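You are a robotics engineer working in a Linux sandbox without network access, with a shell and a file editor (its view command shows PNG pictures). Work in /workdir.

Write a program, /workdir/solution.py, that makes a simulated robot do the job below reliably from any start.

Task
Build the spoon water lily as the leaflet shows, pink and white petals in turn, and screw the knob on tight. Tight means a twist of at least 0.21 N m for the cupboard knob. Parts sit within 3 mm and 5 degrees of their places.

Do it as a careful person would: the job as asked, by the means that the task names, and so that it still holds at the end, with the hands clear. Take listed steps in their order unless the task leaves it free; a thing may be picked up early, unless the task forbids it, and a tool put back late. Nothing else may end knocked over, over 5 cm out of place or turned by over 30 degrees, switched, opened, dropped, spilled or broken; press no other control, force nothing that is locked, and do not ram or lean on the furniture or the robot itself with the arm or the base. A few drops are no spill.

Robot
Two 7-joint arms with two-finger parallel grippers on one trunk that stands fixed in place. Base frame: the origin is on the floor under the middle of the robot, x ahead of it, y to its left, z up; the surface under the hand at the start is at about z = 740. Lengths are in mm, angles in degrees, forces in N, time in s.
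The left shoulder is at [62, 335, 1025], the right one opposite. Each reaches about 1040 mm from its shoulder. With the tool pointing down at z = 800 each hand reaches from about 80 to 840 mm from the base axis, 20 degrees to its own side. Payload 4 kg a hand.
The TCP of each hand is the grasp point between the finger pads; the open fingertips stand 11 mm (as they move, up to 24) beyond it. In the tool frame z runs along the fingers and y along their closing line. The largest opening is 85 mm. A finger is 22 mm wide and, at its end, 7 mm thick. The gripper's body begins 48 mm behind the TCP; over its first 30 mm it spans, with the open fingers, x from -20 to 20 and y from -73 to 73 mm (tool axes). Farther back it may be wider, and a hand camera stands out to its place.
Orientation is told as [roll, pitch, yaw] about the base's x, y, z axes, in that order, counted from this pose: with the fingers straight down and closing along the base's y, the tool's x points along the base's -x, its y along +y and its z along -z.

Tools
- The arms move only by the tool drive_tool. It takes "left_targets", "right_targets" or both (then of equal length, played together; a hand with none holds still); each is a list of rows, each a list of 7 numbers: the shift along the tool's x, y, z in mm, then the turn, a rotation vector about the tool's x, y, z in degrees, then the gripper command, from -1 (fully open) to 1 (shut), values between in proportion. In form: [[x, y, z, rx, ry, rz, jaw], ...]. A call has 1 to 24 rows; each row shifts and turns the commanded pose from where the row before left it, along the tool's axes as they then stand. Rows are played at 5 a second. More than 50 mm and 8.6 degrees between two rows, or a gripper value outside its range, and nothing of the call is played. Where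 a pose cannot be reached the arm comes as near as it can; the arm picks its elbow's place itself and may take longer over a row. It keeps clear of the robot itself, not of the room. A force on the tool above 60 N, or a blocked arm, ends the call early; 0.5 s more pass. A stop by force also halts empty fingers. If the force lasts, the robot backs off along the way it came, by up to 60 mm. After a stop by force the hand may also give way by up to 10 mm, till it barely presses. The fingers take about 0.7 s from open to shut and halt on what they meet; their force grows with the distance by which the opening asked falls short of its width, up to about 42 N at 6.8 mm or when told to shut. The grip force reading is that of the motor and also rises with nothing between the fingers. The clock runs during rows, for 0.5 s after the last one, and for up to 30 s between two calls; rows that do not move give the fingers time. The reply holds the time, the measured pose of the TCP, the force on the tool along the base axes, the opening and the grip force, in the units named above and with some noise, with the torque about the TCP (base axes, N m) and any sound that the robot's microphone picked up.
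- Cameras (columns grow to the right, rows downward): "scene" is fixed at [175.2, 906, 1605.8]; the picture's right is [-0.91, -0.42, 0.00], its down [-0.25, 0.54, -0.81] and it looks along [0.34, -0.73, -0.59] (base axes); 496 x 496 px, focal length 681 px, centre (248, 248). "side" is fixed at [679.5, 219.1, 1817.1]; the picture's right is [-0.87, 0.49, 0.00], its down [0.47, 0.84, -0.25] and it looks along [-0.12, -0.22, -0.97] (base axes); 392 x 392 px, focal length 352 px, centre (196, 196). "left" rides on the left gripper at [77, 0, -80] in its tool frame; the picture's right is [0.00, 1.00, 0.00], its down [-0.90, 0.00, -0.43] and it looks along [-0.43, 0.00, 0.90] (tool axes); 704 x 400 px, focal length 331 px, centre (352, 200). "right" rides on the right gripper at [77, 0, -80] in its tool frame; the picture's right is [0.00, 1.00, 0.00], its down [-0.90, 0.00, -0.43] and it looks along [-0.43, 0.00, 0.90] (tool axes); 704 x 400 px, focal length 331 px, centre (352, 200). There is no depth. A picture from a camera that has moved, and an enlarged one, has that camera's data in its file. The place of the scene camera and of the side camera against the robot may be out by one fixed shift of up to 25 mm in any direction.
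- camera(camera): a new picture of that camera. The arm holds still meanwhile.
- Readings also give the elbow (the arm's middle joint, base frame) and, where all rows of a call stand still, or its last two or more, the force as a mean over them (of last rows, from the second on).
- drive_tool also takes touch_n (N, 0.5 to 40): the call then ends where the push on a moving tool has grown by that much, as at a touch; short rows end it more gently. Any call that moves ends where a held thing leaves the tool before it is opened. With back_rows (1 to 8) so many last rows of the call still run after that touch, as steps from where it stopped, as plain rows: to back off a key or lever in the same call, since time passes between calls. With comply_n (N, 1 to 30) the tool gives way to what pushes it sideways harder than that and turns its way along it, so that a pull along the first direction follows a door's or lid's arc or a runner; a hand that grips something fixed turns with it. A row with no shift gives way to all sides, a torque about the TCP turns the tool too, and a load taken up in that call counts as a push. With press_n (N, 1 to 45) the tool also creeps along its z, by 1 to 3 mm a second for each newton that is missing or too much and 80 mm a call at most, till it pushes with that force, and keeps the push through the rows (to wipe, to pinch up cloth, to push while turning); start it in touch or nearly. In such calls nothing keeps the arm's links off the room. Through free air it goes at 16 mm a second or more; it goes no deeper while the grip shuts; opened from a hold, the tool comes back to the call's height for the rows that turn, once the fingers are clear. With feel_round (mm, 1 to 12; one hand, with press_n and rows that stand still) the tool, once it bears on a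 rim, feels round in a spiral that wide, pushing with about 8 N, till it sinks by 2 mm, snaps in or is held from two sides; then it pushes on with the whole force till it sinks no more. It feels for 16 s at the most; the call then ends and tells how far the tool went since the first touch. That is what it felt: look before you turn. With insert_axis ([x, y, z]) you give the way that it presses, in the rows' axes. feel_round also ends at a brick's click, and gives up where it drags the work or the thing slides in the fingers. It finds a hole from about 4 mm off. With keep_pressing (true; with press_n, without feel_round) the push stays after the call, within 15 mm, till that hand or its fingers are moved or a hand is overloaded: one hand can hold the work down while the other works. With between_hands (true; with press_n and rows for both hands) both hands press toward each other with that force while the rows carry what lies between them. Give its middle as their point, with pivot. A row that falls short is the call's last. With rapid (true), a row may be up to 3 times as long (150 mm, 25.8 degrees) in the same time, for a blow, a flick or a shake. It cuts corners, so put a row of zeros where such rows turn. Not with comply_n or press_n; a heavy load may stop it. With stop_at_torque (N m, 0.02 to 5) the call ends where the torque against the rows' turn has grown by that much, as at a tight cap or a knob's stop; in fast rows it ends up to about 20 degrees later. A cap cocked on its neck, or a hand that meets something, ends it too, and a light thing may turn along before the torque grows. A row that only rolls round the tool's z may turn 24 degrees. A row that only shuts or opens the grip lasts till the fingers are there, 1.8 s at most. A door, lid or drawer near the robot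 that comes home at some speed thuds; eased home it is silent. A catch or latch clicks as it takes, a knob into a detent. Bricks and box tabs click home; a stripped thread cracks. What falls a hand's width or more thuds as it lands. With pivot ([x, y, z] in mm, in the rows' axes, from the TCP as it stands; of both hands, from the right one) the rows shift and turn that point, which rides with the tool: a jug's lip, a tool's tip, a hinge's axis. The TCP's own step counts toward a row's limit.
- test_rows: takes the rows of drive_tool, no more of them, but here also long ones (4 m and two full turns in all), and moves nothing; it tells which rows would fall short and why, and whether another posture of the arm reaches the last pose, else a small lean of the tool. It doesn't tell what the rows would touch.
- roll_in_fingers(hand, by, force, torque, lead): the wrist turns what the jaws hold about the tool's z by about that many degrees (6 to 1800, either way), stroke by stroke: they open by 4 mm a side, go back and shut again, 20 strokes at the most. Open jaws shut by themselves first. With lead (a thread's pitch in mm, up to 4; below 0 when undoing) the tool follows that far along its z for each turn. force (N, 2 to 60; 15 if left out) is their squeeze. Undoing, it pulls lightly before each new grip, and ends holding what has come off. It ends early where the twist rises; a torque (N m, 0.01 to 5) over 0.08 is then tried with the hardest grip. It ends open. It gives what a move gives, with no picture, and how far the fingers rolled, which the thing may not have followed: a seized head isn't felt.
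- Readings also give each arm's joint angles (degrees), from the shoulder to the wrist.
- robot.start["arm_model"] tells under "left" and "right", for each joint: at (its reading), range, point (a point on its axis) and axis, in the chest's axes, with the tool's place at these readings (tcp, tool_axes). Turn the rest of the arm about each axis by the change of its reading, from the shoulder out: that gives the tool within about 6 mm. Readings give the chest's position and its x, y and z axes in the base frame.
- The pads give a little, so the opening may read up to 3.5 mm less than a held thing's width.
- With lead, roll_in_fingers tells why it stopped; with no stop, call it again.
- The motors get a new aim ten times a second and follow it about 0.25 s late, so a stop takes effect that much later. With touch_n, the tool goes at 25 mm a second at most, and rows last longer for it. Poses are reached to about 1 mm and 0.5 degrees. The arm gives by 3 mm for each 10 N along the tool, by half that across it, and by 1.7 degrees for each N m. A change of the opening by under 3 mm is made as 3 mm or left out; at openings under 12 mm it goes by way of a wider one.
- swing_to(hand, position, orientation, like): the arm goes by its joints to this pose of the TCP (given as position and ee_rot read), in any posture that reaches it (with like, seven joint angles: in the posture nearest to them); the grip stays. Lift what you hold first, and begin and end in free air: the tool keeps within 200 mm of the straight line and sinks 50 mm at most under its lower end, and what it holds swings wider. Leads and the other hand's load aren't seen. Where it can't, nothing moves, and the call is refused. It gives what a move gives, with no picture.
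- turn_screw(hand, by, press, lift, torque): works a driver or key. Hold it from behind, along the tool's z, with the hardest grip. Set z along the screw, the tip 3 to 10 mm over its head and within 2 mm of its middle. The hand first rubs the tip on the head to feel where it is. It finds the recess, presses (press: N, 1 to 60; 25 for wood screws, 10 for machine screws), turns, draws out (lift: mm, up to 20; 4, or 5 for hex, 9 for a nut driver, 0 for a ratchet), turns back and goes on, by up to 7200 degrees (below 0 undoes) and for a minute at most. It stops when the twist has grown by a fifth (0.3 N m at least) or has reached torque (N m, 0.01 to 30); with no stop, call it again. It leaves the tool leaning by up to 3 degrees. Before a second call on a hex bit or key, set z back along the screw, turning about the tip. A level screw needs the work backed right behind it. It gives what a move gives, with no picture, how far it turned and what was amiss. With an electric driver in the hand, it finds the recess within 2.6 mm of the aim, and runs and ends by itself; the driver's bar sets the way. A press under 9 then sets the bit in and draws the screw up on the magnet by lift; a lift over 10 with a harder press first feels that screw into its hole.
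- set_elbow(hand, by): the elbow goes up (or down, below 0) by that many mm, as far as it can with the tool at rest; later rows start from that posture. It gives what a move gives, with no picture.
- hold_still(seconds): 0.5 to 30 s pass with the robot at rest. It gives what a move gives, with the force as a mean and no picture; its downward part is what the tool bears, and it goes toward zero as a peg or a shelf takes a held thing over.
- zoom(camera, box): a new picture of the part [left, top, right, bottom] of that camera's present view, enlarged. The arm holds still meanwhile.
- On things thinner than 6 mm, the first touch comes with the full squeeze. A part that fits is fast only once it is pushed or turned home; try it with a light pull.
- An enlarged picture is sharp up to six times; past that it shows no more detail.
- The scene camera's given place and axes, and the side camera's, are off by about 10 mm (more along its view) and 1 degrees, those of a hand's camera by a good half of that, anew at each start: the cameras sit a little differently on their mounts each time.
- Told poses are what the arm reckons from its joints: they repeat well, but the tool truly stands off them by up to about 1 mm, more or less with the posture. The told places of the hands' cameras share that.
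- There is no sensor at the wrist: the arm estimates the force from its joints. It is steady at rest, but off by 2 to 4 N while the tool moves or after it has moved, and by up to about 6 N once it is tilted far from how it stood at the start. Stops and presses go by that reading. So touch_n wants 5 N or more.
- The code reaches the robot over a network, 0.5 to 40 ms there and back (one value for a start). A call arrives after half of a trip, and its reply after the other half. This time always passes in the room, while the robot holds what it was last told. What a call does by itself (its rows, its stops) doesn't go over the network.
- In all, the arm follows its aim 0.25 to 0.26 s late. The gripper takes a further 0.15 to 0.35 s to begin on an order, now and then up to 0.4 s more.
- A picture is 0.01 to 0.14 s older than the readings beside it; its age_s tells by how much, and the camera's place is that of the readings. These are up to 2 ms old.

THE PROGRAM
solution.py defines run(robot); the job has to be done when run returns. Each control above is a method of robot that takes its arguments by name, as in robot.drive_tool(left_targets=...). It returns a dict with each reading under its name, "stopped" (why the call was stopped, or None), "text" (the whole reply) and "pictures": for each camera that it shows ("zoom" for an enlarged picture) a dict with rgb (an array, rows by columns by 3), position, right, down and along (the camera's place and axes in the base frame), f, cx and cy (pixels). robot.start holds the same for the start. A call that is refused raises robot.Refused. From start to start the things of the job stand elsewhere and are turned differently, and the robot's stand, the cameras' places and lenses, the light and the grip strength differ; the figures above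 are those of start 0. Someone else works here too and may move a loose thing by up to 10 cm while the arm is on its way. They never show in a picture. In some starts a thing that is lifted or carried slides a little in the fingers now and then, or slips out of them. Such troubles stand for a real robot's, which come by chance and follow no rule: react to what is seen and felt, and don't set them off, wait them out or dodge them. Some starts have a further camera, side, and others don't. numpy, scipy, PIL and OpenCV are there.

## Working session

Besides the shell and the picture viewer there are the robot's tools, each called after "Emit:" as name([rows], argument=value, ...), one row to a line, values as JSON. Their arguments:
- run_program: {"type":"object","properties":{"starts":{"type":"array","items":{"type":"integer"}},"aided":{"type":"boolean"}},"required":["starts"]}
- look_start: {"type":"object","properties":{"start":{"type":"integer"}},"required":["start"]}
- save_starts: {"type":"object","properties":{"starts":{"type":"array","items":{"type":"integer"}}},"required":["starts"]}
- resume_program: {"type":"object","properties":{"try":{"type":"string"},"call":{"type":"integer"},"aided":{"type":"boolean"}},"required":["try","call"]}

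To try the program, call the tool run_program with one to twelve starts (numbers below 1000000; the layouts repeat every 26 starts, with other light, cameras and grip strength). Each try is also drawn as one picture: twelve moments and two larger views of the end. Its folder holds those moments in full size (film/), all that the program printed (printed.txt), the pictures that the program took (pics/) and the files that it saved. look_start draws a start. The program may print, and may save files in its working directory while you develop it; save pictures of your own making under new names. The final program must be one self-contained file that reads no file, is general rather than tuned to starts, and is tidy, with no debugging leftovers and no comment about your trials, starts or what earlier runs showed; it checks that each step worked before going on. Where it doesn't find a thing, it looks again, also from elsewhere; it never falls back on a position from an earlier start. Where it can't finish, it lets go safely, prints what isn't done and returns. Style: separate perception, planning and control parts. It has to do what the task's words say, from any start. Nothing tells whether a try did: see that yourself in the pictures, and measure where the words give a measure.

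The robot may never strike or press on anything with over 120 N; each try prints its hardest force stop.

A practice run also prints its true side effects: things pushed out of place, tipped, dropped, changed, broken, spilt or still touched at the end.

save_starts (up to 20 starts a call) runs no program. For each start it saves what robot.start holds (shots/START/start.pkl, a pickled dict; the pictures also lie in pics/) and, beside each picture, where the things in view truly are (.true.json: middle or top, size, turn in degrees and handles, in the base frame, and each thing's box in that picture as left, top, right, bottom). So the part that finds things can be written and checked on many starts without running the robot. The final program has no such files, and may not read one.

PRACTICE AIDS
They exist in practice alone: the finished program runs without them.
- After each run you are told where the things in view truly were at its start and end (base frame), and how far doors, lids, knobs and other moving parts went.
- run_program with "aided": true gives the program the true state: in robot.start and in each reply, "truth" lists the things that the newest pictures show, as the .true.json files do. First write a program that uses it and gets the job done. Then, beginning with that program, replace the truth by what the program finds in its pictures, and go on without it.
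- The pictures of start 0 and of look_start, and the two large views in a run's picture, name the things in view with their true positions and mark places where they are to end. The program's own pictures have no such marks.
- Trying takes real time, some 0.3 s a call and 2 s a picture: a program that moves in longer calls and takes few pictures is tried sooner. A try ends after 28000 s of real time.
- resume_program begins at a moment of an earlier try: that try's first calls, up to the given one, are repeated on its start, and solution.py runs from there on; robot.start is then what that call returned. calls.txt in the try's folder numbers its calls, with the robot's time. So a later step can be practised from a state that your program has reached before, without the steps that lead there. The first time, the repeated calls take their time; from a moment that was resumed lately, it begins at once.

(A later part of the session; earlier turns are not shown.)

```bash
cd /workdir && cat src/d_find.py src/d_world.py
```

```text
# ======================================================================================
# Perception: finding the things on the table
# ======================================================================================

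@dataclass
class Looks:
    """How a kind of thing shows from above and how it may lie."""
    count: int
    contrast: tuple             # the mix of light, red and yellow in which it stands out
    outline: tuple              # length and breadth
    red: tuple                  # its tones against the table's: least and most
    yellow: tuple
    turns: tuple = (0,)         # the turns against its outline that are worth a try
    rests: tuple = ((0, 0),)    # pitch, and height over the table
    hues: tuple = (-180, 180)   # the angle from red toward yellow


FOUND, SURE = 0.5, 0.77         # the least score of a fit that counts as a find, and as beyond doubt
SPOON_WAYS = (0, -20, 20, 180, 160, 200), ((25, 0), (5, 15), (193.5, 0))
LOOKS = {
    "stand": Looks(1, (-0.5, 0, -1), (119, 119), (-0.35, 0.1), (-0.7, -0.08)),
    "long rack": Looks(1, (-0.2, 0, -1), (80, 230), (-0.3, 0.1), (-0.6, -0.05), (0, -4, 4)),
    "short rack": Looks(1, (-0.2, 0, -1), (80, 146), (-0.3, 0.1), (-0.6, -0.05), (0, -4, 4)),
    "tin": Looks(1, (0, -1, 0), (112, 112), (-2.0, -0.25), (-0.6, 0.4), (0, 6, 12)),
    "large hub": Looks(1, (0, 2.5, 1.5), (76, 76), (0.03, 0.45), (-0.1, 0.5), (0, 11, 22, 34)),
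    "small hub": Looks(1, (0, 2.5, 1.5), (56, 56), (0.03, 0.45), (-0.1, 0.5), (0, 15, 30, 45)),
    "disc": Looks(1, (0, 0, 1), (52, 52), (-0.2, 0.25), (0.05, 3.0), hues=(69, 135)),
    "knob": Looks(1, (0, 0.8, 0.6), (32, 32), (0.1, 1.5), (0.1, 3.0), (0, 15, 30)),
    "pink spoon": Looks(4, (0, 1.3, -0.7), (55, 38), (0.12, 1.0), (-0.6, -0.05), *SPOON_WAYS),
    "white spoon": Looks(4, (0.5, 0, -1.6), (55, 38), (-0.25, 0.06), (-0.6, -0.05), *SPOON_WAYS),
    "teaspoon": Looks(6, (0, 0.4, -0.8), (41, 28), (0.0, 0.9), (-1.8, -0.35), *SPOON_WAYS),
}


@dataclass(eq=False)
class Thing:
    kind: str
    pose: np.ndarray
    score: float = 0.0

    @property
    def solid(self):
        return SHAPES[self.kind]

    @property
    def points(self):
        return place(self.pose, self.solid.points)

    @property
    def middle(self):
        return place(self.pose, self.solid.middle)

    @property
    def centre(self):
        return place(self.pose, centre_of(self.kind))


def gap_between(thing, pose):
    """How far the points of a thing are, at the most, from where this pose puts them."""
    return np.linalg.norm(place(pose, thing.solid.points) - thing.points, axis=1).max()


class Grid:
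    """Square cells over the table."""

    def __init__(self, low, high, cell):
        self.low, self.cell = np.array(low, float), cell
        self.shape = tuple(np.ceil((high - self.low) / cell).astype(int))

    def points(self, z):
        cells = np.indices(self.shape).transpose(1, 2, 0)
        return np.dstack([self.low + (cells + 0.5) * self.cell, np.full(self.shape, z)])

    def cells(self, points):
        return np.clip(((points[..., :2] - self.low) / self.cell).astype(int), 0, np.array(self.shape) - 1)


class TopView:
    """The tones that some views show, redrawn as from straight above."""

    CELL = 2.0

    def __init__(self, views, z=TABLE + 12):
        rim = np.vstack([view.at_height(corners(*zip((0, 0), view.size), [0])[:, :2], z) for view in views])
        low, high = np.clip([rim.min(0)[:2], rim.max(0)[:2]], *ROOM)
        self.points = Grid(low, high + 4 * self.CELL, self.CELL).points(z)
        total, count = 0.0, 0
        for view in views:
            seen = view.overlooks(self.points)
            total, count = total + (view.tones(self.points) - view.table_tones) * seen[..., None], count + seen
        self.tones = (total / np.maximum(count, 1)[..., None]).astype(np.float32)
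        self.seen = cv2.erode((count > 0).astype(np.uint8), np.ones((5, 5), np.uint8))

    def match(self, contrast, line, angles, blur):
        """The best places and turns for a line that has more of the contrast on its left."""
        blur /= self.CELL
        slopes = np.stack(np.gradient(cv2.GaussianBlur(self.tones @ np.float32(contrast), (0, 0), blur)))
        slopes *= self.seen / np.sqrt((slopes ** 2).sum(0) + (0.035 / blur) ** 2)
        responses = []
        for angle in angles:
            turned = place(turn(Z, angle), line) / self.CELL
            spots, index = along_segments(turned[:-1], turned[1:], 0.5)
            inward = np.cross(Z, unit(np.diff(turned, axis=0)))[index] / len(index)
            reach = int(np.abs(spots).max()) + 2
            kernels = np.zeros((2 * reach + 1, 2 * reach + 1, 3), np.float32)
            np.add.at(kernels, tuple((spots[:, :2].round().astype(int) + reach).T), inward)
            responses.append(sum(cv2.filter2D(slopes[k], -1, kernels[..., k], borderType=cv2.BORDER_CONSTANT)
                                 for k in (0, 1)))
        best, which = np.max(responses, axis=0), np.argmax(responses, axis=0)
        peaks = np.argwhere((best == cv2.dilate(best, np.ones((21, 21), np.uint8))) & (best > 0.4))
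        peaks = sorted(map(tuple, peaks), key=lambda cell: -best[cell])
        return [(self.points[cell], angles[which[cell]]) for cell in peaks]

    def spot(self, kind):
        looks = LOOKS[kind]
        if "rack" in kind:
            line, angles = corners([-1, 1], [-1, 1], [0])[[0, 2, 3, 1, 0]], range(0, 180, 5)
        else:
            line, angles = ring(1, 0)[[*range(32), 0]], range(0, 180, 15 if "spoon" in kind else 180)
        return self.match(looks.contrast, line * [*looks.outline, 0] / 2, angles, min(looks.outline) / 18)


def hub_for(kind):
    return "small hub" if kind == "teaspoon" else "large hub"


def centre_of(kind):
    """The point of a thing that lies in the middle of its outline."""
    solid = SHAPES[kind]
    return solid.bowl[:3, 3] if isinstance(solid, Spoon) else solid.middle * [1, 1, 0] + 12 * Z


def lying_poses(kind, view, point, angle):
    """The ways in which a thing may lie so that the view shows it at that point."""
    looks, solid = LOOKS[kind], SHAPES[kind]
    poses = []
    for (pitch, height), extra in itertools.product(looks.rests, looks.turns):
        pose = turn(Z, angle + extra) @ turn(Y, pitch)
        pose = shift(0, 0, TABLE + height - place(pose, solid.points)[:, 2].min()) @ pose
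        centre = place(pose, centre_of(kind))
        poses.append(shift(view.at_height(view.project(point), centre[2]) - centre) @ pose)
    return poses


def tumbled_poses(kind, centre, headings):
    """Poses of a thing with its centre at a point, tipped every way."""
    if "spoon" in kind:
        tips = [turn(Y, pitch) @ turn(X, roll) @ inverse(SHAPES[kind].bowl)
                for pitch in (-25, 5, 35) for roll in range(0, 360, 45)]
    else:
        tips = [turn(Y, pitch) @ turn(Z, spin) @ shift(-centre_of(kind))
                for pitch in range(0, 181, 30) for spin in LOOKS[kind].turns[::2]]
    return [shift(centre) @ turn(Z, angle) @ tip for angle in headings for tip in tips]


def has_colour(kind, pose, view):
    looks = LOOKS[kind]
    inside = ring(1, 0, 16) * [*looks.outline, 0] * 0.3 + centre_of(kind)
    _, red, yellow = np.median(view.tones(place(pose, inside)[None])[0], axis=0) - view.table_tones
    return all(least < value < most for value, (least, most) in (
        (red, looks.red), (yellow, looks.yellow), (heading([red, yellow]), looks.hues)))


def as_obstacles(things):
    return [(thing.solid, thing.pose) for thing in things]


def height_over_table(kind, pose):
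    return place(pose, SHAPES[kind].points)[:, 2].min() - TABLE


def settled(kind, pose):
    """The pose of a lying thing, freed of what can only be an error of measurement."""
    if "spoon" not in kind and tilt_of(pose) < 8:
        pose = shift(pose[:3, 3]) @ turn(Z, heading(pose[:, 0]))
    return raised(pose, max(-height_over_table(kind, pose), 0))


def lying_slack(kind, doubt):
    """How far off a lying thing may be: spoons can lie askew, all else lies flat."""
    return doubt * np.array([1, 1, 1, 1.2, 1.5, 2] if "spoon" in kind else [2, 2, 0.4, 0.15, 0.15, 2])


def fit_lying(kind, guesses, views, blurs, others):
    """The likeliest way in which a loose thing lies: not in the table, and rather upright than not."""
    def doubt(pose):
        return 0.005 * max(-3 - height_over_table(kind, pose), 0) + 0.04 * (tilt_of(pose) > 90)

    blurs = (SHAPES[kind].radius / 11, *blurs)
    fit = best_fit(SHAPES[kind], guesses, views, lying_slack(kind, 4), blurs, as_obstacles(others), doubt=doubt)
    return Thing(kind, settled(kind, fit.pose), fit.score)


def refit_lying(thing, seen_in, views, blurs, others):
    """The same for a thing that one view has shown at about its place."""
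    guesses = lying_poses(thing.kind, seen_in, thing.centre, heading(thing.pose[:, 0]))
    seen = fit_lying(thing.kind, guesses + [thing.pose], views, blurs, others)
    if "spoon" in thing.kind and seen.score < SURE:
        guesses = tumbled_poses(thing.kind, seen.centre, heading(seen.pose[:, 0]) + np.array([0, 180]))
        other = fit_lying(thing.kind, guesses, views, blurs, others)
        seen = other if other.score > seen.score + 0.05 else seen
    return seen


def stands_in_line(thing, point, view):
    back = inverse(thing.pose)
    return thing.solid.hides(place(back, [point - 30 * unit(view.eye - point)]), place(back, view.eye))[0]


def sightings(view, kinds, known):
    """Loose things of these kinds in a view, other than the known things."""
    top, found = TopView([view]), []
    for kind in kinds:
        covers = [thing for thing in known if "rack" not in thing.kind or "rack" in kind]
        spots = ((point, angle) for point, angle in top.spot(kind)
                 if not any(stands_in_line(thing, point, view) for thing in covers))
        guesses = (lying_poses(kind, view, *spot) for spot in spots)
        likely = (poses for poses in guesses if has_colour(kind, poses[0], view))
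        found += [fit_lying(kind, poses, [view], (2, 1.2, 0.8, 0.5), covers)
                  for poses in itertools.islice(likely, LOOKS[kind].count + 3)]
    return [(thing, view) for thing in found if thing.score > FOUND]


def same_place(a, b):
    """Whether two sightings must be of one thing."""
    if ("rack" in a.kind) != ("rack" in b.kind):
        return False
    return np.linalg.norm((a.centre - b.centre)[:2]) < 0.35 * (LOOKS[a.kind].outline[1] + LOOKS[b.kind].outline[1])


def merged(found, views, known):
    """The best sightings, as many of each kind as are still missing, fitted to all views at once."""
    chosen = []
    for thing, view in sorted(found, key=lambda sighting: -sighting[0].score):
        have = known + [other for other, _ in chosen]
        if (sum(other.kind == thing.kind for other in have) < LOOKS[thing.kind].count
                and not any(same_place(thing, other) for other, _ in chosen)):
            chosen.append((thing, view))
    return [refit_lying(thing, view, [view for view in views if view.frames(thing.points).any()], (2.5, 1.5, 1),
                        known + [other for other, _ in chosen if other is not thing]) for thing, view in chosen]


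def find_leaflet(views):
    edge = np.array([[0.0, 210, 0], [0, -210, 0]])
    guesses = [shift(*point[:2], TABLE) @ turn(Z, angle) @ shift(0, aside, 0)
               for point, angle in TopView(views).match((0, 0, -1), edge, range(-40, 41, 2), 3)[:8]
               for aside in (-30, 0, 30)]
    fit = guesses and best_fit(SHAPES["leaflet"], guesses, views, [15, 30, 3, 0.5, 2, 4], (10, 5, 3, 2))
    return [Thing("leaflet", fit.pose, fit.score)] if fit and fit.score > FOUND else []


def largest_patch(mask):
    _, labels, stats, _ = cv2.connectedComponentsWithStats(mask.astype(np.uint8))
    return labels == 1 + stats[1:, cv2.CC_STAT_AREA].argmax()


def opened(mask, size):
    return cv2.morphologyEx(mask.astype(np.uint8), cv2.MORPH_OPEN, np.ones((size, size), np.uint8)) > 0


class Ground:
    """The bare table, and how high walls and unknown things may stand on it."""

    TALLEST, WALL = 200, 1000
    FITTINGS = (90, 1380)       # how far they may stand out from a wall, and from what height on
    SURELY_FREE = (790, 510)    # till it is measured, the hands keep to this space before the robot

    def __init__(self):
        self.grid = Grid(*ROOM, 5.0)
        inside = (np.abs(self.grid.points(0)[..., :2]) < self.SURELY_FREE).all(2)
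        self.heights, self.edges = np.where(inside, 0, self.WALL).astype(np.float32), None
        self.walls = np.array([[0, side, -self.SURELY_FREE[1]] for side in (-1.0, 1.0)])

    def measure(self, views, things):
        points = self.grid.points(TABLE)
        bare = largest_patch(opened(self.seen_bare(views, points), 3))
        self.edges = ConvexHull(points[bare][:, :2]).equations
        beyond = self.beyond_edges(points)
        doubtful = ~bare & (beyond.max(2) < -15)
        doubtful[doubtful] = np.any([view.shows(points[doubtful], as_obstacles(things), 8.0) for view in views], axis=0)
        unknown = opened(doubtful, 3)
        self.heights[:] = 0
        for height in range(10, self.TALLEST + 1, 10):
            self.heights[unknown] = height
            unknown &= ~self.seen_bare(views, points + height * Z)
        self.walls = self.edges[self.edges[:, 2] < -450]
        self.heights[(points[..., :2] @ self.walls[:, :2].T + self.walls[:, 2] > 0).any(2)] = self.WALL

    def room_by_walls(self, points):
        """How far points are from the space along the walls in which hooks and rails may hang."""
        depth, lowest = self.FITTINGS
        aside = -(points[..., :2] @ self.walls[:, :2].T + self.walls[:, 2]).max(-1) - depth
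        return np.hypot(np.maximum(aside, 0), np.maximum(lowest - points[..., 2], 0))

    def explain(self, thing):
        """What stood unknown at the place of a newly found thing was that thing."""
        near = np.linalg.norm((self.grid.points(0) - thing.middle)[..., :2], axis=2) < thing.solid.radius + 25
        self.heights[near & (self.heights < self.WALL)] = 0

    def unknown_places(self):
        """The middles of the unknown things, the nearest to the robot first."""
        middles = cv2.connectedComponentsWithStats(((0 < self.heights) & (self.heights < self.WALL)).astype(np.uint8))[3]
        points = [np.r_[self.grid.low + (middle[::-1] + 0.5) * self.grid.cell, TABLE] for middle in middles[1:]]
        return sorted(points, key=np.linalg.norm)

    def beyond_edges(self, points):
        return points[..., :2] @ self.edges[:, :2].T + self.edges[:, 2]

    def inset(self, points):
        """How far points are from the table's nearest edge."""
        return -self.beyond_edges(points).max(-1)

    @staticmethod
    def seen_bare(views, points):
        """Whether in some view the line of sight through each point ends on the table."""
        bare = np.zeros(points.shape[:2], bool)
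        for view in views:
            light, red, yellow = (view.tones(points) - view.table_tones).transpose(2, 0, 1)
            wooden = (np.abs(red) < 0.1) & (-0.12 < yellow) & (yellow < 0.22) & (light > -1.2)
            bare |= view.overlooks(points) & wooden
        return bare


# ======================================================================================
# Perception: what is known of the table
# ======================================================================================

class World:
    """The loose things, the lily as far as it is built, and what else stands in the way."""

    def __init__(self):
        self.fixed, self.loose, self.lily, self.ground = [], [], [], Ground()
        self.held = None        # the thing in the fingers, in the tool's frame
        self.vanished = []      # things that a new look did not find at their places

    @property
    def things(self):
        return self.fixed + self.loose + self.lily

    @property
    def crown(self):
        """The topmost of the parts on the rod."""
        return [thing for thing in self.lily if "spoon" not in thing.kind][-1]

    def others(self, *things):
        return [thing for thing in self.things if thing not in things]

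    def lying(self, *kinds):
        return [thing for thing in self.loose if thing.kind in kinds]

    def built(self, *kinds):
        return [thing for thing in self.lily if thing.kind in kinds]

    def missing(self):
        known = [thing.kind for thing in [*self.things, self.held] if thing]
        return [kind for kind, looks in LOOKS.items() if known.count(kind) < looks.count]

    def survey(self, views):
        """Takes in views that cover the whole table."""
        self.fixed = find_leaflet(views) or self.fixed
        self.review(views)
        self.ground.measure(views, self.things)

    def review(self, views):
        """Follows the things in new views: forgets those that have left, and adds those newly seen."""
        if self.lily and self.seen_at(self.crown, views) is None:
            self.follow_lily(views)
        for thing in list(self.loose):
            pose = self.seen_at(thing, views)
            if pose is None:
                self.loose.remove(thing)
                self.vanished.append(thing)
            elif gap_between(thing, pose) > 4:
                thing.pose = settled(thing.kind, pose)
        kinds = self.missing()
        if kinds:
            found = [(thing, view) for view in views for thing, view in sightings(view, kinds, self.things)
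                     if not self.may_deceive(thing)]
            for thing in merged(found, views, self.things):
                self.loose.append(thing)
                self.ground.explain(thing)

    def may_deceive(self, thing):
        """Whether a doubtful sighting is at a place where such sightings have come to nothing."""
        return thing.score < SURE and sum(other.kind == thing.kind and np.linalg.norm(other.centre - thing.centre) < 60
                                          for other in self.vanished) > 2

    def seen_at(self, thing, views):
        """A thing's pose as far as the views tell, or None if it is no longer at its place."""
        others = as_obstacles(self.others(thing))
        views = [view for view in views if view.shows(thing.points, others).mean() > 0.8]
        if not views:
            return thing.pose
        fit = fit_solid(thing.solid, thing.pose, views, lying_slack(thing.kind, 1.5), (2, 1.2, 0.9), others, 2.0)
        return fit.pose if fit.score > 0.4 and gap_between(thing, fit.pose) < 7 else None

    def follow_lily(self, views, load=()):
        """Looks for the lily round its last place; returns whether it is found."""
        crown = self.crown
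        spots = [spot for spot, _ in TopView(views, crown.centre[2]).spot(crown.kind)
                 if np.linalg.norm(spot - crown.centre) < 140]
        guesses = [shift(spot - crown.centre) @ crown.pose @ turn(Z, angle - LOOKS[crown.kind].turns[-1] / 2)
                   for spot in spots[:3] for angle in LOOKS[crown.kind].turns]
        fit = best_fit(crown.solid, [crown.pose, *guesses], views, lying_slack(crown.kind, 4), (5, 2, 1.2, 0.8),
                       [*as_obstacles(self.others(*self.lily)), *load])
        if fit.score > FOUND:
            self.move_lily(crown, fit.pose)
        return fit.score > FOUND

    def move_lily(self, part, pose):
        """The lily follows one of its parts to a new place; a hub's petals also turn with it."""
        turned = pose @ inverse(part.pose)
        moved = shift((pose - part.pose)[:3, 3])
        for thing in self.lily:
            rides = thing is part or ("spoon" in thing.kind and hub_for(thing.kind) == part.kind)
            thing.pose = (turned if rides else moved) @ thing.pose
```

```bash
cd /workdir && sed -n 1,290p src/f_plan.py
```

```text
# ======================================================================================
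# Planning: room for the hand
# ======================================================================================

def surface_points(piece, spacing):
    points = [piece.points]
    for a, b, c in piece.points[ConvexHull(piece.points).simplices]:
        count = int(np.linalg.norm([a - b, b - c, c - a], axis=1).max() / spacing) + 1
        u, v = np.nonzero(np.add.outer(range(count + 1), range(count + 1)) <= count)
        points.append(a + np.outer(u / count, b - a) + np.outer(v / count, c - a))
    points = np.vstack(points)
    return points[np.unique((points / spacing).round(), axis=0, return_index=True)[1]]


@functools.cache
def hand_points(opening, coarse=False):
    """Points all over the hand; they lie closest at the fingertips."""
    points = []
    for piece in fingers_solid(opening).pieces + HAND_BODY.pieces:
        spacing = 20.0 if coarse else np.interp(piece.middle[2], [-200, -40, 0], [10, 6, 2.5])
        points += [piece.points, surface_points(piece, spacing)]
    return np.vstack(points).astype(np.float32)


def forearm_points(joints):
    """Points under the forearm, for each set of joint places."""
    axis = np.linspace(joints[:, 3], joints[:, 5], 4, axis=1)
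    return (axis[:, :, None] + corners([-30, 30], [-30, 30], [-40])).reshape(len(joints), -1, 3)


MAP = Grid(*ROOM, 1.0)


@functools.lru_cache(maxsize=200)
def relief(kind, pose):
    """The height of a thing over the cells that it covers: a window of the map for each piece."""
    pose, windows = np.reshape(pose, (4, 4)), []
    for piece in SHAPES[kind].pieces:
        points = place(pose, piece.points)
        first, last = MAP.cells(points.min(0)), MAP.cells(points.max(0)) + 1
        cells = Grid(MAP.low + first, MAP.low + last, 1.0).points(0.0)
        planes = piece.planes @ inverse(pose)
        upward = np.where(np.abs(planes[:, 2]) < 1e-6, 1e-6, planes[:, 2])
        levels = -(cells @ planes[:, :3].T + planes[:, 3]) / upward
        top, bottom = levels[..., upward > 0].min(2), levels[..., upward < 0].max(2)
        windows.append((tuple(map(slice, first, last)), np.where(top > bottom, top - TABLE, 0)))
    return windows


class Heights:
    """How high things stand over each cell of the table. A hand that is clear of these heights
    can go straight up."""

    NONE, TIGHT, FAIR, ROOMY, WIDE = (0, -0.5), (1, 0.8), (3, 2.0), (7, 4.0), (30, 20.0)  # margins: aside, above
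    CROWDING = ((ROOMY, 0.0), (FAIR, 0.4), (TIGHT, 1.2), (NONE, 8.0))

    def __init__(self, ground, things):
        self.top = cv2.resize(ground.heights, MAP.shape[::-1], interpolation=cv2.INTER_NEAREST)
        for thing in things:
            for window, heights in relief(thing.kind, tuple(thing.pose.flat)):
                np.maximum(self.top[window], heights, out=self.top[window])
        self.grown = {}

    def with_margin(self, margin):
        if margin not in self.grown:
            sideways, upward = margin
            shape = cv2.MORPH_ELLIPSE if 1 < sideways < 5 else cv2.MORPH_RECT
            top = cv2.dilate(self.top, cv2.getStructuringElement(shape, (2 * sideways + 1,) * 2))
            self.grown[margin] = TABLE + np.where(top > 0, top + upward, 1.0)
        return self.grown[margin]

    def room(self):
        """How far each cell is from anything that stands on the table."""
        return cv2.distanceTransform((self.top == 0).astype(np.uint8), cv2.DIST_L2, 5)

    def clears(self, points, margin):
        """Whether all points along the last but one axis are free."""
        cells = MAP.cells(points)
        return (points[..., 2] > self.with_margin(margin)[cells[..., 0], cells[..., 1]]).all(-1)

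    def crowding(self, tools, points):
        """For each tool pose: 0 with room to spare, more with less room, and inf with none."""
        costs = []
        for tool in np.asarray(tools, np.float32):
            placed = points @ tool[:3, :3].T + tool[:3, 3]
            costs.append(next((cost for margin, cost in self.CROWDING if self.clears(placed, margin)), np.inf))
        return np.array(costs, float)


# ======================================================================================
# Planning: ways to hold the parts, and their seats
# ======================================================================================

@dataclass(eq=False)
class Grasp:
    tool: np.ndarray            # in the thing's frame
    width: float
    opening: float              # on the way in
    cost: float
    firm: bool = True           # good for building the part in
    axial: bool = False         # the fingers slide on along their own length, not from above

    def backed(self, tool, distance):
        return tool @ shift(0, 0, -distance) if self.axial else raised(tool, distance)


def pinch(point, width, pitch, past, roll=0.0):
    """Both tool poses that close along y with the fingertips some way past a point."""
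    lean = shift(point) @ turn(X, roll) @ turn(Y, pitch)
    return [lean @ turn(Z, side) @ TOOL_DOWN @ shift(0, 0, past - fingertip(width)) for side in (0, 180)]


def spoon_grasps(spoon):
    """By the stem for the slot; only to move a spoon, also askew, by the bend, the tang or the bowl."""
    width, (length, breadth) = spoon.width, spoon.bowl_size
    usual, opening, grasps = 0.85 * width - 1, width + 8, []
    for along, pitch, roll in itertools.product(usual + np.array([-2, 0, 1.5, 3.5, 6]), range(-60, 61, 5),
                                                (0, -15, 15, -30, 30)):
        firm = roll == 0 and -30 <= pitch <= 45
        if firm or (along == usual and pitch % 10 == 0):
            cost = abs(pitch - 5) / 50 + abs(along - usual) / 15 + abs(roll) / 12
            grasps += [Grasp(tool, width, opening, cost, firm)
                       for tool in pinch(place(spoon.stem, along * X), width, pitch, 3.5 + abs(roll) / 9, roll)]
    for along, pitch, roll in itertools.product((-8, -5, 0), range(-70, 61, 10), (0, -20, 20)):
        grasps += [Grasp(tool, width, opening, 0.4 + abs(pitch) / 100 + abs(roll) / 12 + (along < -6), False)
                   for tool in pinch(place(spoon.stem, along * X), width, pitch, 5.5 - along / 3 + abs(roll) / 9, roll)]
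    for pitch in range(130, 300, 5):
        grasps += [Grasp(tool, width, opening, 0.5, False) for tool in pinch(8 * Z, width, pitch, 4.0)]
    pads = surface_points(Convex(corners([-11, 11], [-width, width], fingertip(width) - np.array([0, 40]))), 2.0)
    grasps = [grasp for grasp in grasps if spoon.pieces[-1].distance(place(grasp.tool, pads)).min() > -0.3]
    for pitch in range(-45, 30, 10):
        grasps += [Grasp(tool, breadth, breadth + 8, 2.5 + abs(pitch + 15) / 30, False)
                   for tool in pinch(place(spoon.bowl, -0.06 * length * X), breadth, pitch, 5.0)]
    return grasps


def round_grasps(width, depth, turns, firm_lean=30):
    """Across a round part, with the lowest corner of the pads at about that depth."""
    grasps = []
    for angle, lean in itertools.product(turns, range(-40, 41, 10)):
        aside = np.clip(lean / 4, -6, 6)
        point = (depth + (11 - abs(aside)) * abs(np.sin(np.radians(lean)))) * Z
        tool = turn(Z, angle) @ pinch(point, width, lean, 0.0)[0] @ shift(aside, 0, 0)
        grasps.append(Grasp(tool, width, width + 12, abs(lean) / 40, abs(lean) <= firm_lean))
    return grasps


def tin_grasps():
    """By the sloping wall."""
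    return [Grasp(turn(Z, angle) @ shift(50.4, 0, 9.0) @ turn(Y, 33.0) @ TOOL_DOWN @ turn(Z, side)
                  @ shift(0, 0, -fingertip(9)), 4.0, 12.0, 0.0, axial=True)
            for angle in range(0, 360, 18) for side in (-90, 90)]


@functools.cache
def grasps_of(kind):
    if "spoon" in kind:
        return spoon_grasps(SHAPES[kind])
    around = range(0, 360, 30)
    return {"tin": tin_grasps,
            "large hub": lambda: round_grasps(30, 23, around, 20),
            "small hub": lambda: round_grasps(24, 29, around),
            "disc": lambda: round_grasps(52, 4.5, around, 20),
            "knob": lambda: round_grasps(31, 10, np.arange(22.5, 360, 45), 0),
            "stand": lambda: round_grasps(6, ROD_TOP - 60, around)}[kind]()


def firm_grasps(kind):
    return [grasp for grasp in grasps_of(kind) if grasp.firm]


def pushers(thing, way, level):
    """Ways to set the shut fingers down behind a spoon's bowl or bend, at a height over the table."""
    tips = corners([-11, 11], [-7, 7], [fingertip(0)])
    leans = np.vstack([np.zeros(3), *(ring(angle, 0, 8) for angle in (18, 36, 52))])
    across, grasps = np.cross(Z, way), []
    for aim, aside in itertools.product([thing.centre, place(thing.pose, thing.solid.bend * Z)], (0, -7, 7)):
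        points = thing.points[thing.points[:, 2] > TABLE + level + 2] - aim - aside * across
        ahead = points[np.abs(points @ across) < 13] @ way
        for lean, yaw in itertools.product(leans, range(0, 360, 90)) if len(ahead) else []:
            tool = turn(lean) @ turn(Z, heading(way) + yaw) @ TOOL_DOWN
            foot = place(tool, tips)
            spot = aim + aside * across + (ahead.min() - 6 - (foot @ way).max()) * way - (foot @ across).mean() * across
            tool[:3, 3] = *spot[:2], TABLE + level - foot[:, 2].min()
            cost = np.linalg.norm(lean) / 30 + abs(aside) / 12 + (0.3 if yaw % 180 == 0 else 0)
            grasps.append(Grasp(inverse(thing.pose) @ tool, 0.0, 0.0, cost, False))
    return grasps


@dataclass(eq=False)
class Seat:
    """Where a part is to end; it comes straight down to there from some height."""
    pose: np.ndarray
    rise: float
    entry: float = 0.0          # the height at which it begins to go in
    base: Thing = None          # the thing that takes it
    slot: int = None
    cost: float = 0.0


STEPS = (["stand"], ["tin"], ["large hub"], ["pink spoon", "white spoon"], ["small hub"], ["teaspoon"],
         ["disc"], ["knob"])
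PARTS = sum(STEPS, [])
STACK = {"tin": 22.0, "large hub": 24.0, "small hub": 56.0, "disc": 89.7, "knob": 109.0}
KNOB_TRAVEL, KNOB_LEAD = 6.0, 1.0
SLOT_DEPTHS = {"large hub": 16.0, "small hub": 14.3}


def slot_seat(hub, slot):
    depth = SLOT_DEPTHS[hub.kind]
    return Seat(hub.pose @ hub.solid.slots[slot] @ shift(0, 0, -depth), 40.0, depth, hub, slot)


def slot_of(spoon, hub):
    return int(np.argmin([np.linalg.norm((hub.pose @ slot - spoon.pose)[:3, 3]) for slot in hub.solid.slots]))


def seats_for(kind, world):
    """The places in the lily that may take a part now."""
    if "spoon" in kind:
        hub, = world.built(hub_for(kind))
        taken = {slot_of(spoon, hub): spoon.kind for spoon in world.lily
                 if "spoon" in spoon.kind and hub_for(spoon.kind) == hub.kind}
        return [slot_seat(hub, slot) for slot in range(len(hub.solid.slots)) if slot not in taken and (
            kind == "teaspoon" or all(((slot - other) % 2 == 0) == (kind == its) for other, its in taken.items()))]
    stand, = world.built("stand")
    first = 0.0
    if kind == "small hub":
        hub, = world.built("large hub")
        first = heading((hub.pose @ hub.solid.slots[slot_of(world.built("white spoon")[0], hub)])[:, 0])
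    entry = ROD_TOP - STACK[kind]
    return [Seat(shift(stand.pose[:3, 3] + STACK[kind] * Z) @ turn(Z, first + angle), entry + 12, entry, stand)
            for angle in range(0, 360, 30)]


# ======================================================================================
# Planning: which hand takes which part, and where it puts it
# ======================================================================================

PARKED = {"left": np.array([300.0, 380, 960]), "right": np.array([300.0, -380, 960])}


@dataclass
class Pick:
    hand: str
    thing: Thing
    grasp: Grasp
    seats: list                 # where the thing is wanted
    direct: bool                # or else it is first put down somewhere better
    cost: float
    pull: np.ndarray = None     # if given, the thing is not lifted but dragged by this much


class Planner:
    """Costs are small numbers for easy moves, and inf for what can't be done."""

    STEEPEST, DETOUR, PUSH = 64.0, 6.0, 4.5

    def __init__(self, world, arms):
        self.world, self.arms = world, arms
        self.failures = {hand: [] for hand in arms}     # tool poses at which something went wrong

    def heights(self, *without):
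        return Heights(self.world.ground, self.world.others(*without))

    def final_heights(self, *without):
        """The same, with the lily as large as it will be."""
        finished = [Thing("finished lily", thing.pose) for thing in self.world.things if thing.kind == "stand"]
        return Heights(self.world.ground, self.world.others(*without) + finished)

    def reach(self, hand, paths, heights):
        """Postures along short paths of the tool, and their strain."""
        arm = self.arms[hand]
        postures, strain = arm.postures_along(paths)
        joints = arm.forward(np.nan_to_num(postures[:, -1]))[1]
        ends = np.stack([joints[:, 5], np.asarray(paths)[:, -1, :3, 3]], 1)
        other = PARKED["left" if hand == "right" else "right"]
        free = (heights.clears(forearm_points(joints), Heights.WIDE)
                & (np.linalg.norm((ends - other)[..., :2], axis=2) > 230).all(1))
        return postures, np.where(free, strain, np.inf)

    def descents(self, tools, openings, rise, heights, rolls=(0,), hands=None):
        """The cost, for each hand and tool pose, of coming straight down to it and rolling there."""
        tools, openings = np.asarray(tools), np.broadcast_to(openings, len(tools))
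        costs = np.full((len(self.arms), len(tools)), np.inf)
        upright = np.flatnonzero(-tools[:, 2, 2] > np.cos(np.radians(self.STEEPEST)))
        paths = np.stack([shift(0, 0, rise) @ tools @ turn(Z, rolls[0])] + [tools @ turn(Z, roll) for roll in rolls], 1)
```

```bash
cd /workdir && sed -n 290,510p src/f_plan.py
```

```text
        paths = np.stack([shift(0, 0, rise) @ tools @ turn(Z, rolls[0])] + [tools @ turn(Z, roll) for roll in rolls], 1)
        for row, hand in enumerate(self.arms):
            if len(upright) and hand in (hands or self.arms):
                costs[row, upright] = self.reach(hand, paths[upright], heights)[1]
            for failure in self.failures[hand]:
                gaps = (tools - failure) / [1, 1, 1, 40]
                costs[row] += (np.linalg.norm(gaps, axis=(1, 2)) < 0.4) + (np.linalg.norm(gaps[..., 3], axis=1) < 0.6)
        for k in np.flatnonzero(np.isfinite(costs).any(0)):
            lean = angle_between(tools[k, :3, 2], -Z)
            costs[:, k] += heights.crowding(paths[k, 1:], hand_points(round(openings[k]))).max() + (lean / 70) ** 4
        return costs

    def pick_costs(self, thing, grasps, heights):
        """By hand and grasp."""
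        pose = settled(thing.kind, thing.pose)
        tools, openings = [pose @ grasp.tool for grasp in grasps], [grasp.opening for grasp in grasps]
        return self.descents(tools, openings, 35.0, heights) + [grasp.cost for grasp in grasps]

    def seat_costs(self, kind, grasps, seats, heights, hands=None):
        """By hand, grasp and seat."""
        tools = [seat.pose @ grasp.tool for grasp in grasps for seat in seats]
        openings = np.repeat([grasp.width for grasp in grasps], len(seats))
        rolls = (-45, 0, 45) if kind == "knob" and seats[0].base else (0,)
        costs = self.descents(tools, openings, seats[0].rise, heights, rolls, hands)
        return costs.reshape(len(self.arms), len(grasps), len(seats)) + [seat.cost for seat in seats]

    def best_seat(self, hand, load, width, seats):
        """The easiest of these seats for a thing as it is held, if it can be brought to any."""
        costs = self.seat_costs(load.kind, [Grasp(inverse(load.pose), width, width, 0.0)], seats, self.heights(), [hand])
        return seats[costs.min(0).argmin()] if np.isfinite(costs.min()) else None

    def pick_cost(self, hand, thing, grasp):
        return self.pick_costs(thing, [grasp], self.heights(thing))[list(self.arms).index(hand), 0]

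    def lily_cost(self, stand, heights):
        """The cost of the hardest place for a petal, with the stand at this pose."""
        if not heights.clears(place(stand, ring(112, 55)), Heights.FAIR):
            return np.inf
        hubs = [Thing("small hub", raised(stand, STACK["small hub"]) @ turn(Z, angle)) for angle in range(0, 360, 15)]
        grasps = firm_grasps("teaspoon")
        costs = self.seat_costs("teaspoon", grasps, [slot_seat(hub, 0) for hub in hubs], heights).min(0)
        return (costs.T + [grasp.cost for grasp in grasps]).min(1).max()

    def stand_pick(self, stand):
        """The next move to get the stand to where the hands can work all round it; None if it is there,
        or can't be brought there."""
        def base_along(pull):
            return place(stand.pose, ring(60, 2, 90)) + np.linspace(8 * unit(pull), pull, 8)[:, None]

        lasting = Heights(self.world.ground, [thing for thing in self.world.things if thing.kind not in PARTS])
        if self.lily_cost(stand.pose, lasting) < 3:
            return None
        pulls = [pull for pull in np.vstack([ring(length, 0, 12) for length in (25, 45, 70, 100)])
                 if pull[0] < 1 and lasting.clears(base_along(pull), Heights.TIGHT).all()]
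        costs = [self.lily_cost(shift(pull) @ stand.pose, lasting) + np.linalg.norm(pull) / 60 for pull in pulls]
        for pull in (pulls[k] for k in np.argsort(costs)[:6] if costs[k] < 4):
            swept = base_along(pull).reshape(-1, 3)
            blocking = [thing for thing in self.world.lying(*PARTS[1:])
                        if not Heights(self.world.ground, [thing]).clears(swept, Heights.FAIR)]
            pick = self.detour(blocking[0], []) if blocking else self.drag_by(stand, grasps_of("stand"), pull, 0.0)
            if pick:
                return pick
        return None

    def clearing_pick(self):
        """A way to move a part aside that the petals would hem in; or None."""
        for thing in self.world.lying(*PARTS):
            if np.linalg.norm(thing.middle - self.world.lily[0].middle) < 200:
                now, then = (self.pick_costs(thing, firm_grasps(thing.kind), heights(thing)).min()
                             for heights in (self.heights, self.final_heights))
                pick = (then > now + 0.8 or then > 3) and self.detour(thing, [])
                if pick:
                    return pick
        return None

    def next_pick(self, kinds, busy):
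        """The best part of these kinds to take next, so that the later ones can be placed as well."""
        things = self.world.lying(*kinds)
        grasps = firm_grasps(kinds[0])
        allowed = {kind: seats_for(kind, self.world) for kind in kinds}
        seats = list({(seat.slot if seat.slot is not None else seat): seat
                      for kind in kinds for seat in allowed[kind]}.values())
        placing = self.seat_costs(kinds[0], grasps, seats, self.heights())
        change = np.array([0.0 if hand == busy else 0.3 for hand in self.arms])[:, None]
        totals = np.array([(self.pick_costs(thing, grasps, self.heights(thing)) + change)[..., None] + placing
                           for thing in things])
        direct = totals.min((1, 2))
        costs = np.minimum(direct, np.minimum(placing.min((0, 1)), 100) + self.DETOUR)
        pairs = self.assignment(things, seats, allowed, costs)
        for row, column in sorted(pairs, key=lambda pair: costs[pair]):
            if direct[row, column] == costs[row, column]:
                hand, grasp = np.unravel_index(totals[row, ..., column].argmin(), placing.shape[:2])
                return Pick(list(self.arms)[hand], things[row], grasps[grasp], [seats[column]], True, costs[row, column])
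            wanted = [seats[column]] if seats[column].slot is not None else seats
            pick = self.detour(things[row], wanted)
            if pick:
                return pick
        return None

    @staticmethod
    def assignment(things, seats, allowed, costs):
        """Pairs of a part and a seat. Petals of two colours may begin at the even or the odd slots."""
        options = []
        for parity in (0, 1):
            fitting = np.array([[seat.slot is None or (
                seat.slot in [other.slot for other in allowed[thing.kind]]
                and (len(allowed) == 1 or (seat.slot % 2 == parity) == (thing.kind == "pink spoon")))
                for seat in seats] for thing in things])
            table = np.where(fitting, costs, 1e4)
            pairs = list(zip(*linear_sum_assignment(table)))
            options.append((sum(table[pair] for pair in pairs), [pair for pair in pairs if fitting[pair]]))
        return min(options)[1]

    def free_spots(self, radius, heights, count=4):
        """Bare places of the table that both hands reach well."""
        room = heights.room[::10, ::10]
        points = Grid(*ROOM, 10.0).points(TABLE) - [4.5, 4.5, 0]
        merit = np.minimum(room, radius + 60) - 0.2 * np.linalg.norm(points[..., :2] - [480, 0], axis=2)
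        merit[(room < radius + 10) | (self.world.ground.inset(points) < 130)] = -np.inf
        spots = []
        while len(spots) < count and np.isfinite(merit.max()):
            spots.append(points[np.unravel_index(merit.argmax(), merit.shape)])
            merit[np.linalg.norm(points - spots[-1], axis=2) < 110] = -np.inf
        return spots

    def rests(self, kind, pitches, grasps, wanted, moved):
        """Ways to put a part down, with what it then costs to bring it to a wanted seat by one of the grasps.
        Let go at any of the pitches, it comes to lie at the first one."""
        placing = np.zeros((len(self.arms), len(grasps)))
        if wanted:
            placing = self.seat_costs(kind, grasps, wanted, self.heights(moved)).min(2)
        useful = np.unique(np.argsort(placing + [grasp.cost for grasp in grasps], axis=1)[:, :12])
        heights, seats = self.final_heights(moved), []
        for spot, angle in itertools.product(self.free_spots(SHAPES[kind].radius, heights), range(0, 360, 45)):
            poses = [turn(Z, angle) @ turn(Y, pitch) for pitch in pitches]
            poses = [shift(*(spot - place(pose, SHAPES[kind].middle))[:2], -height_over_table(kind, pose)) @ pose
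                     for pose in poses]
            picking = self.pick_costs(Thing(kind, poses[0]), [grasps[k] for k in useful], heights)
            seats += [Seat(pose, 35.0, cost=(picking + placing[:, useful]).min() + abs(pitch - pitches[0]) / 20)
                      for pose, pitch in zip(poses, pitches)]
        return seats

    def resting_seats(self, kind, wanted, moved=None):
        """First the ways to lay a part down upright; then, for a spoon, upside down and ready to be turned over."""
        upright = self.rests(kind, (25, 5, 50, 72, 88) if "spoon" in kind else (0,), firm_grasps(kind), wanted, moved)
        yield upright
        if "spoon" in kind:
            from_behind = [grasp for grasp in grasps_of(kind) if (turn(Y, 193.5) @ grasp.tool)[2, 2] < -0.55]
            yield self.rests(kind, (193.5, 170, 215), from_behind, upright[3:80:5] + upright[4:80:5], moved)

    def detour(self, thing, wanted):
        """The best way to move a part that can't be brought to its seat as it lies; or None."""
        picking = self.pick_costs(thing, grasps_of(thing.kind), self.heights(thing))
        picks = self.relays(thing, picking, wanted)
        if "spoon" in thing.kind and (picking.min() > 1.5 or not picks):
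            picks += self.pushes(thing)
        return min(picks, key=lambda pick: pick.cost, default=None)

    def relays(self, thing, picking, wanted):
        """For each hand the best way to take a part and put it down better."""
        grasps, heights, picks = grasps_of(thing.kind), self.heights(thing), []
        for rests in self.resting_seats(thing.kind, wanted, thing) if np.isfinite(picking.min()) else []:
            for row, hand in enumerate(self.arms):
                best = [k for k in np.argsort(picking[row]) if np.isfinite(picking[row, k])]
                for some in (best[first:first + 10] for first in range(0, len(best), 10)):
                    placing = self.seat_costs(thing.kind, [grasps[k] for k in some], rests, heights, [hand])
                    costs = picking[row, some] + placing[row].min(1)
                    if np.isfinite(costs.min()):
                        picks.append(Pick(hand, thing, grasps[some[costs.argmin()]], wanted, False, costs.min()))
                        break
            if picks:
                break
        return picks

    def pushes(self, thing):
        """Ways to push a spoon that is hemmed in over the table, to where it has more room."""
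        def merit(pull):
            cells = MAP.cells(spine + pull)
            return (min(room[cells[:, 0], cells[:, 1]].min(), 55) - 0.1 * np.linalg.norm(pull) - 0.05 * pull[0]
                    + 0.3 * min(self.world.ground.inset(thing.centre + pull) - 130, 0))

        def is_free(pull):
            return low.clears(spine + np.linspace(10 * unit(pull), pull, 20)[:, None], Heights.NONE).all()

        bend = place(thing.pose, thing.solid.bend * Z)
        spine, room = np.linspace(bend, thing.centre + 0.3 * (thing.centre - bend), 6), self.final_heights(thing).room
        spine[:, 2] = np.maximum(spine[:, 2] + 2, TABLE + 8)
        spoons = self.world.lying("pink spoon", "white spoon", "teaspoon")
        low, picks = Heights(self.world.ground, self.world.others(*spoons, *self.world.lily[1:])), []
        pulls = [max(filter(is_free, np.outer((30, 50, 75, 100, 130), way)), key=merit, default=0 * way)
                 for way in ring(1, 0, 32)]
        for pull in sorted(pulls, key=merit, reverse=True):
            cost = self.PUSH + (50 - merit(pull)) / 25
            if merit(pull) > merit(0 * pull) + 3 and all(cost + 0.5 < pick.cost for pick in picks):
                ways = [pushers(thing, unit(pull), level) for level in (2.0, RACK_HEIGHT + 2)]
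                picks += filter(None, [self.drag_by(thing, sum(ways, []), pull + 6 * unit(pull), cost)])
        return picks

    def drag_by(self, thing, grasps, pull, cost):
        """The best of these grasps for one pull or push; or None."""
        heights, opening = self.heights(thing), grasps[0].opening
        tools = thing.pose @ np.array([grasp.tool for grasp in grasps])
        stations = [(shift(share * pull), heights) for share in np.linspace(1, 0, 7)]
        crowding = np.zeros(len(tools)) if opening else self.heights().crowding(tools, hand_points(0))
        for move, _ in stations:
            some = crowding < 5
            crowding[some] = np.maximum(crowding[some], heights.crowding(move @ tools[some], hand_points(round(opening))))
        costs = crowding + [cost + grasp.cost for grasp in grasps]
        best = [k for k in np.argsort(costs)[:60] if crowding[k] < 5]
        if not best:
            return None
        costs = costs[best] + sum(self.descents(move @ tools[best], opening, 35.0, heights) - heights.crowding(
            move @ tools[best], hand_points(round(opening))) for move in (np.eye(4), shift(pull))) / 2
        hand, grasp = np.unravel_index(costs.argmin(), costs.shape)
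        if np.isfinite(costs.min()):
            return Pick(list(self.arms)[hand], thing, grasps[best[grasp]], [], False, costs.min(), pull)
        return None
```

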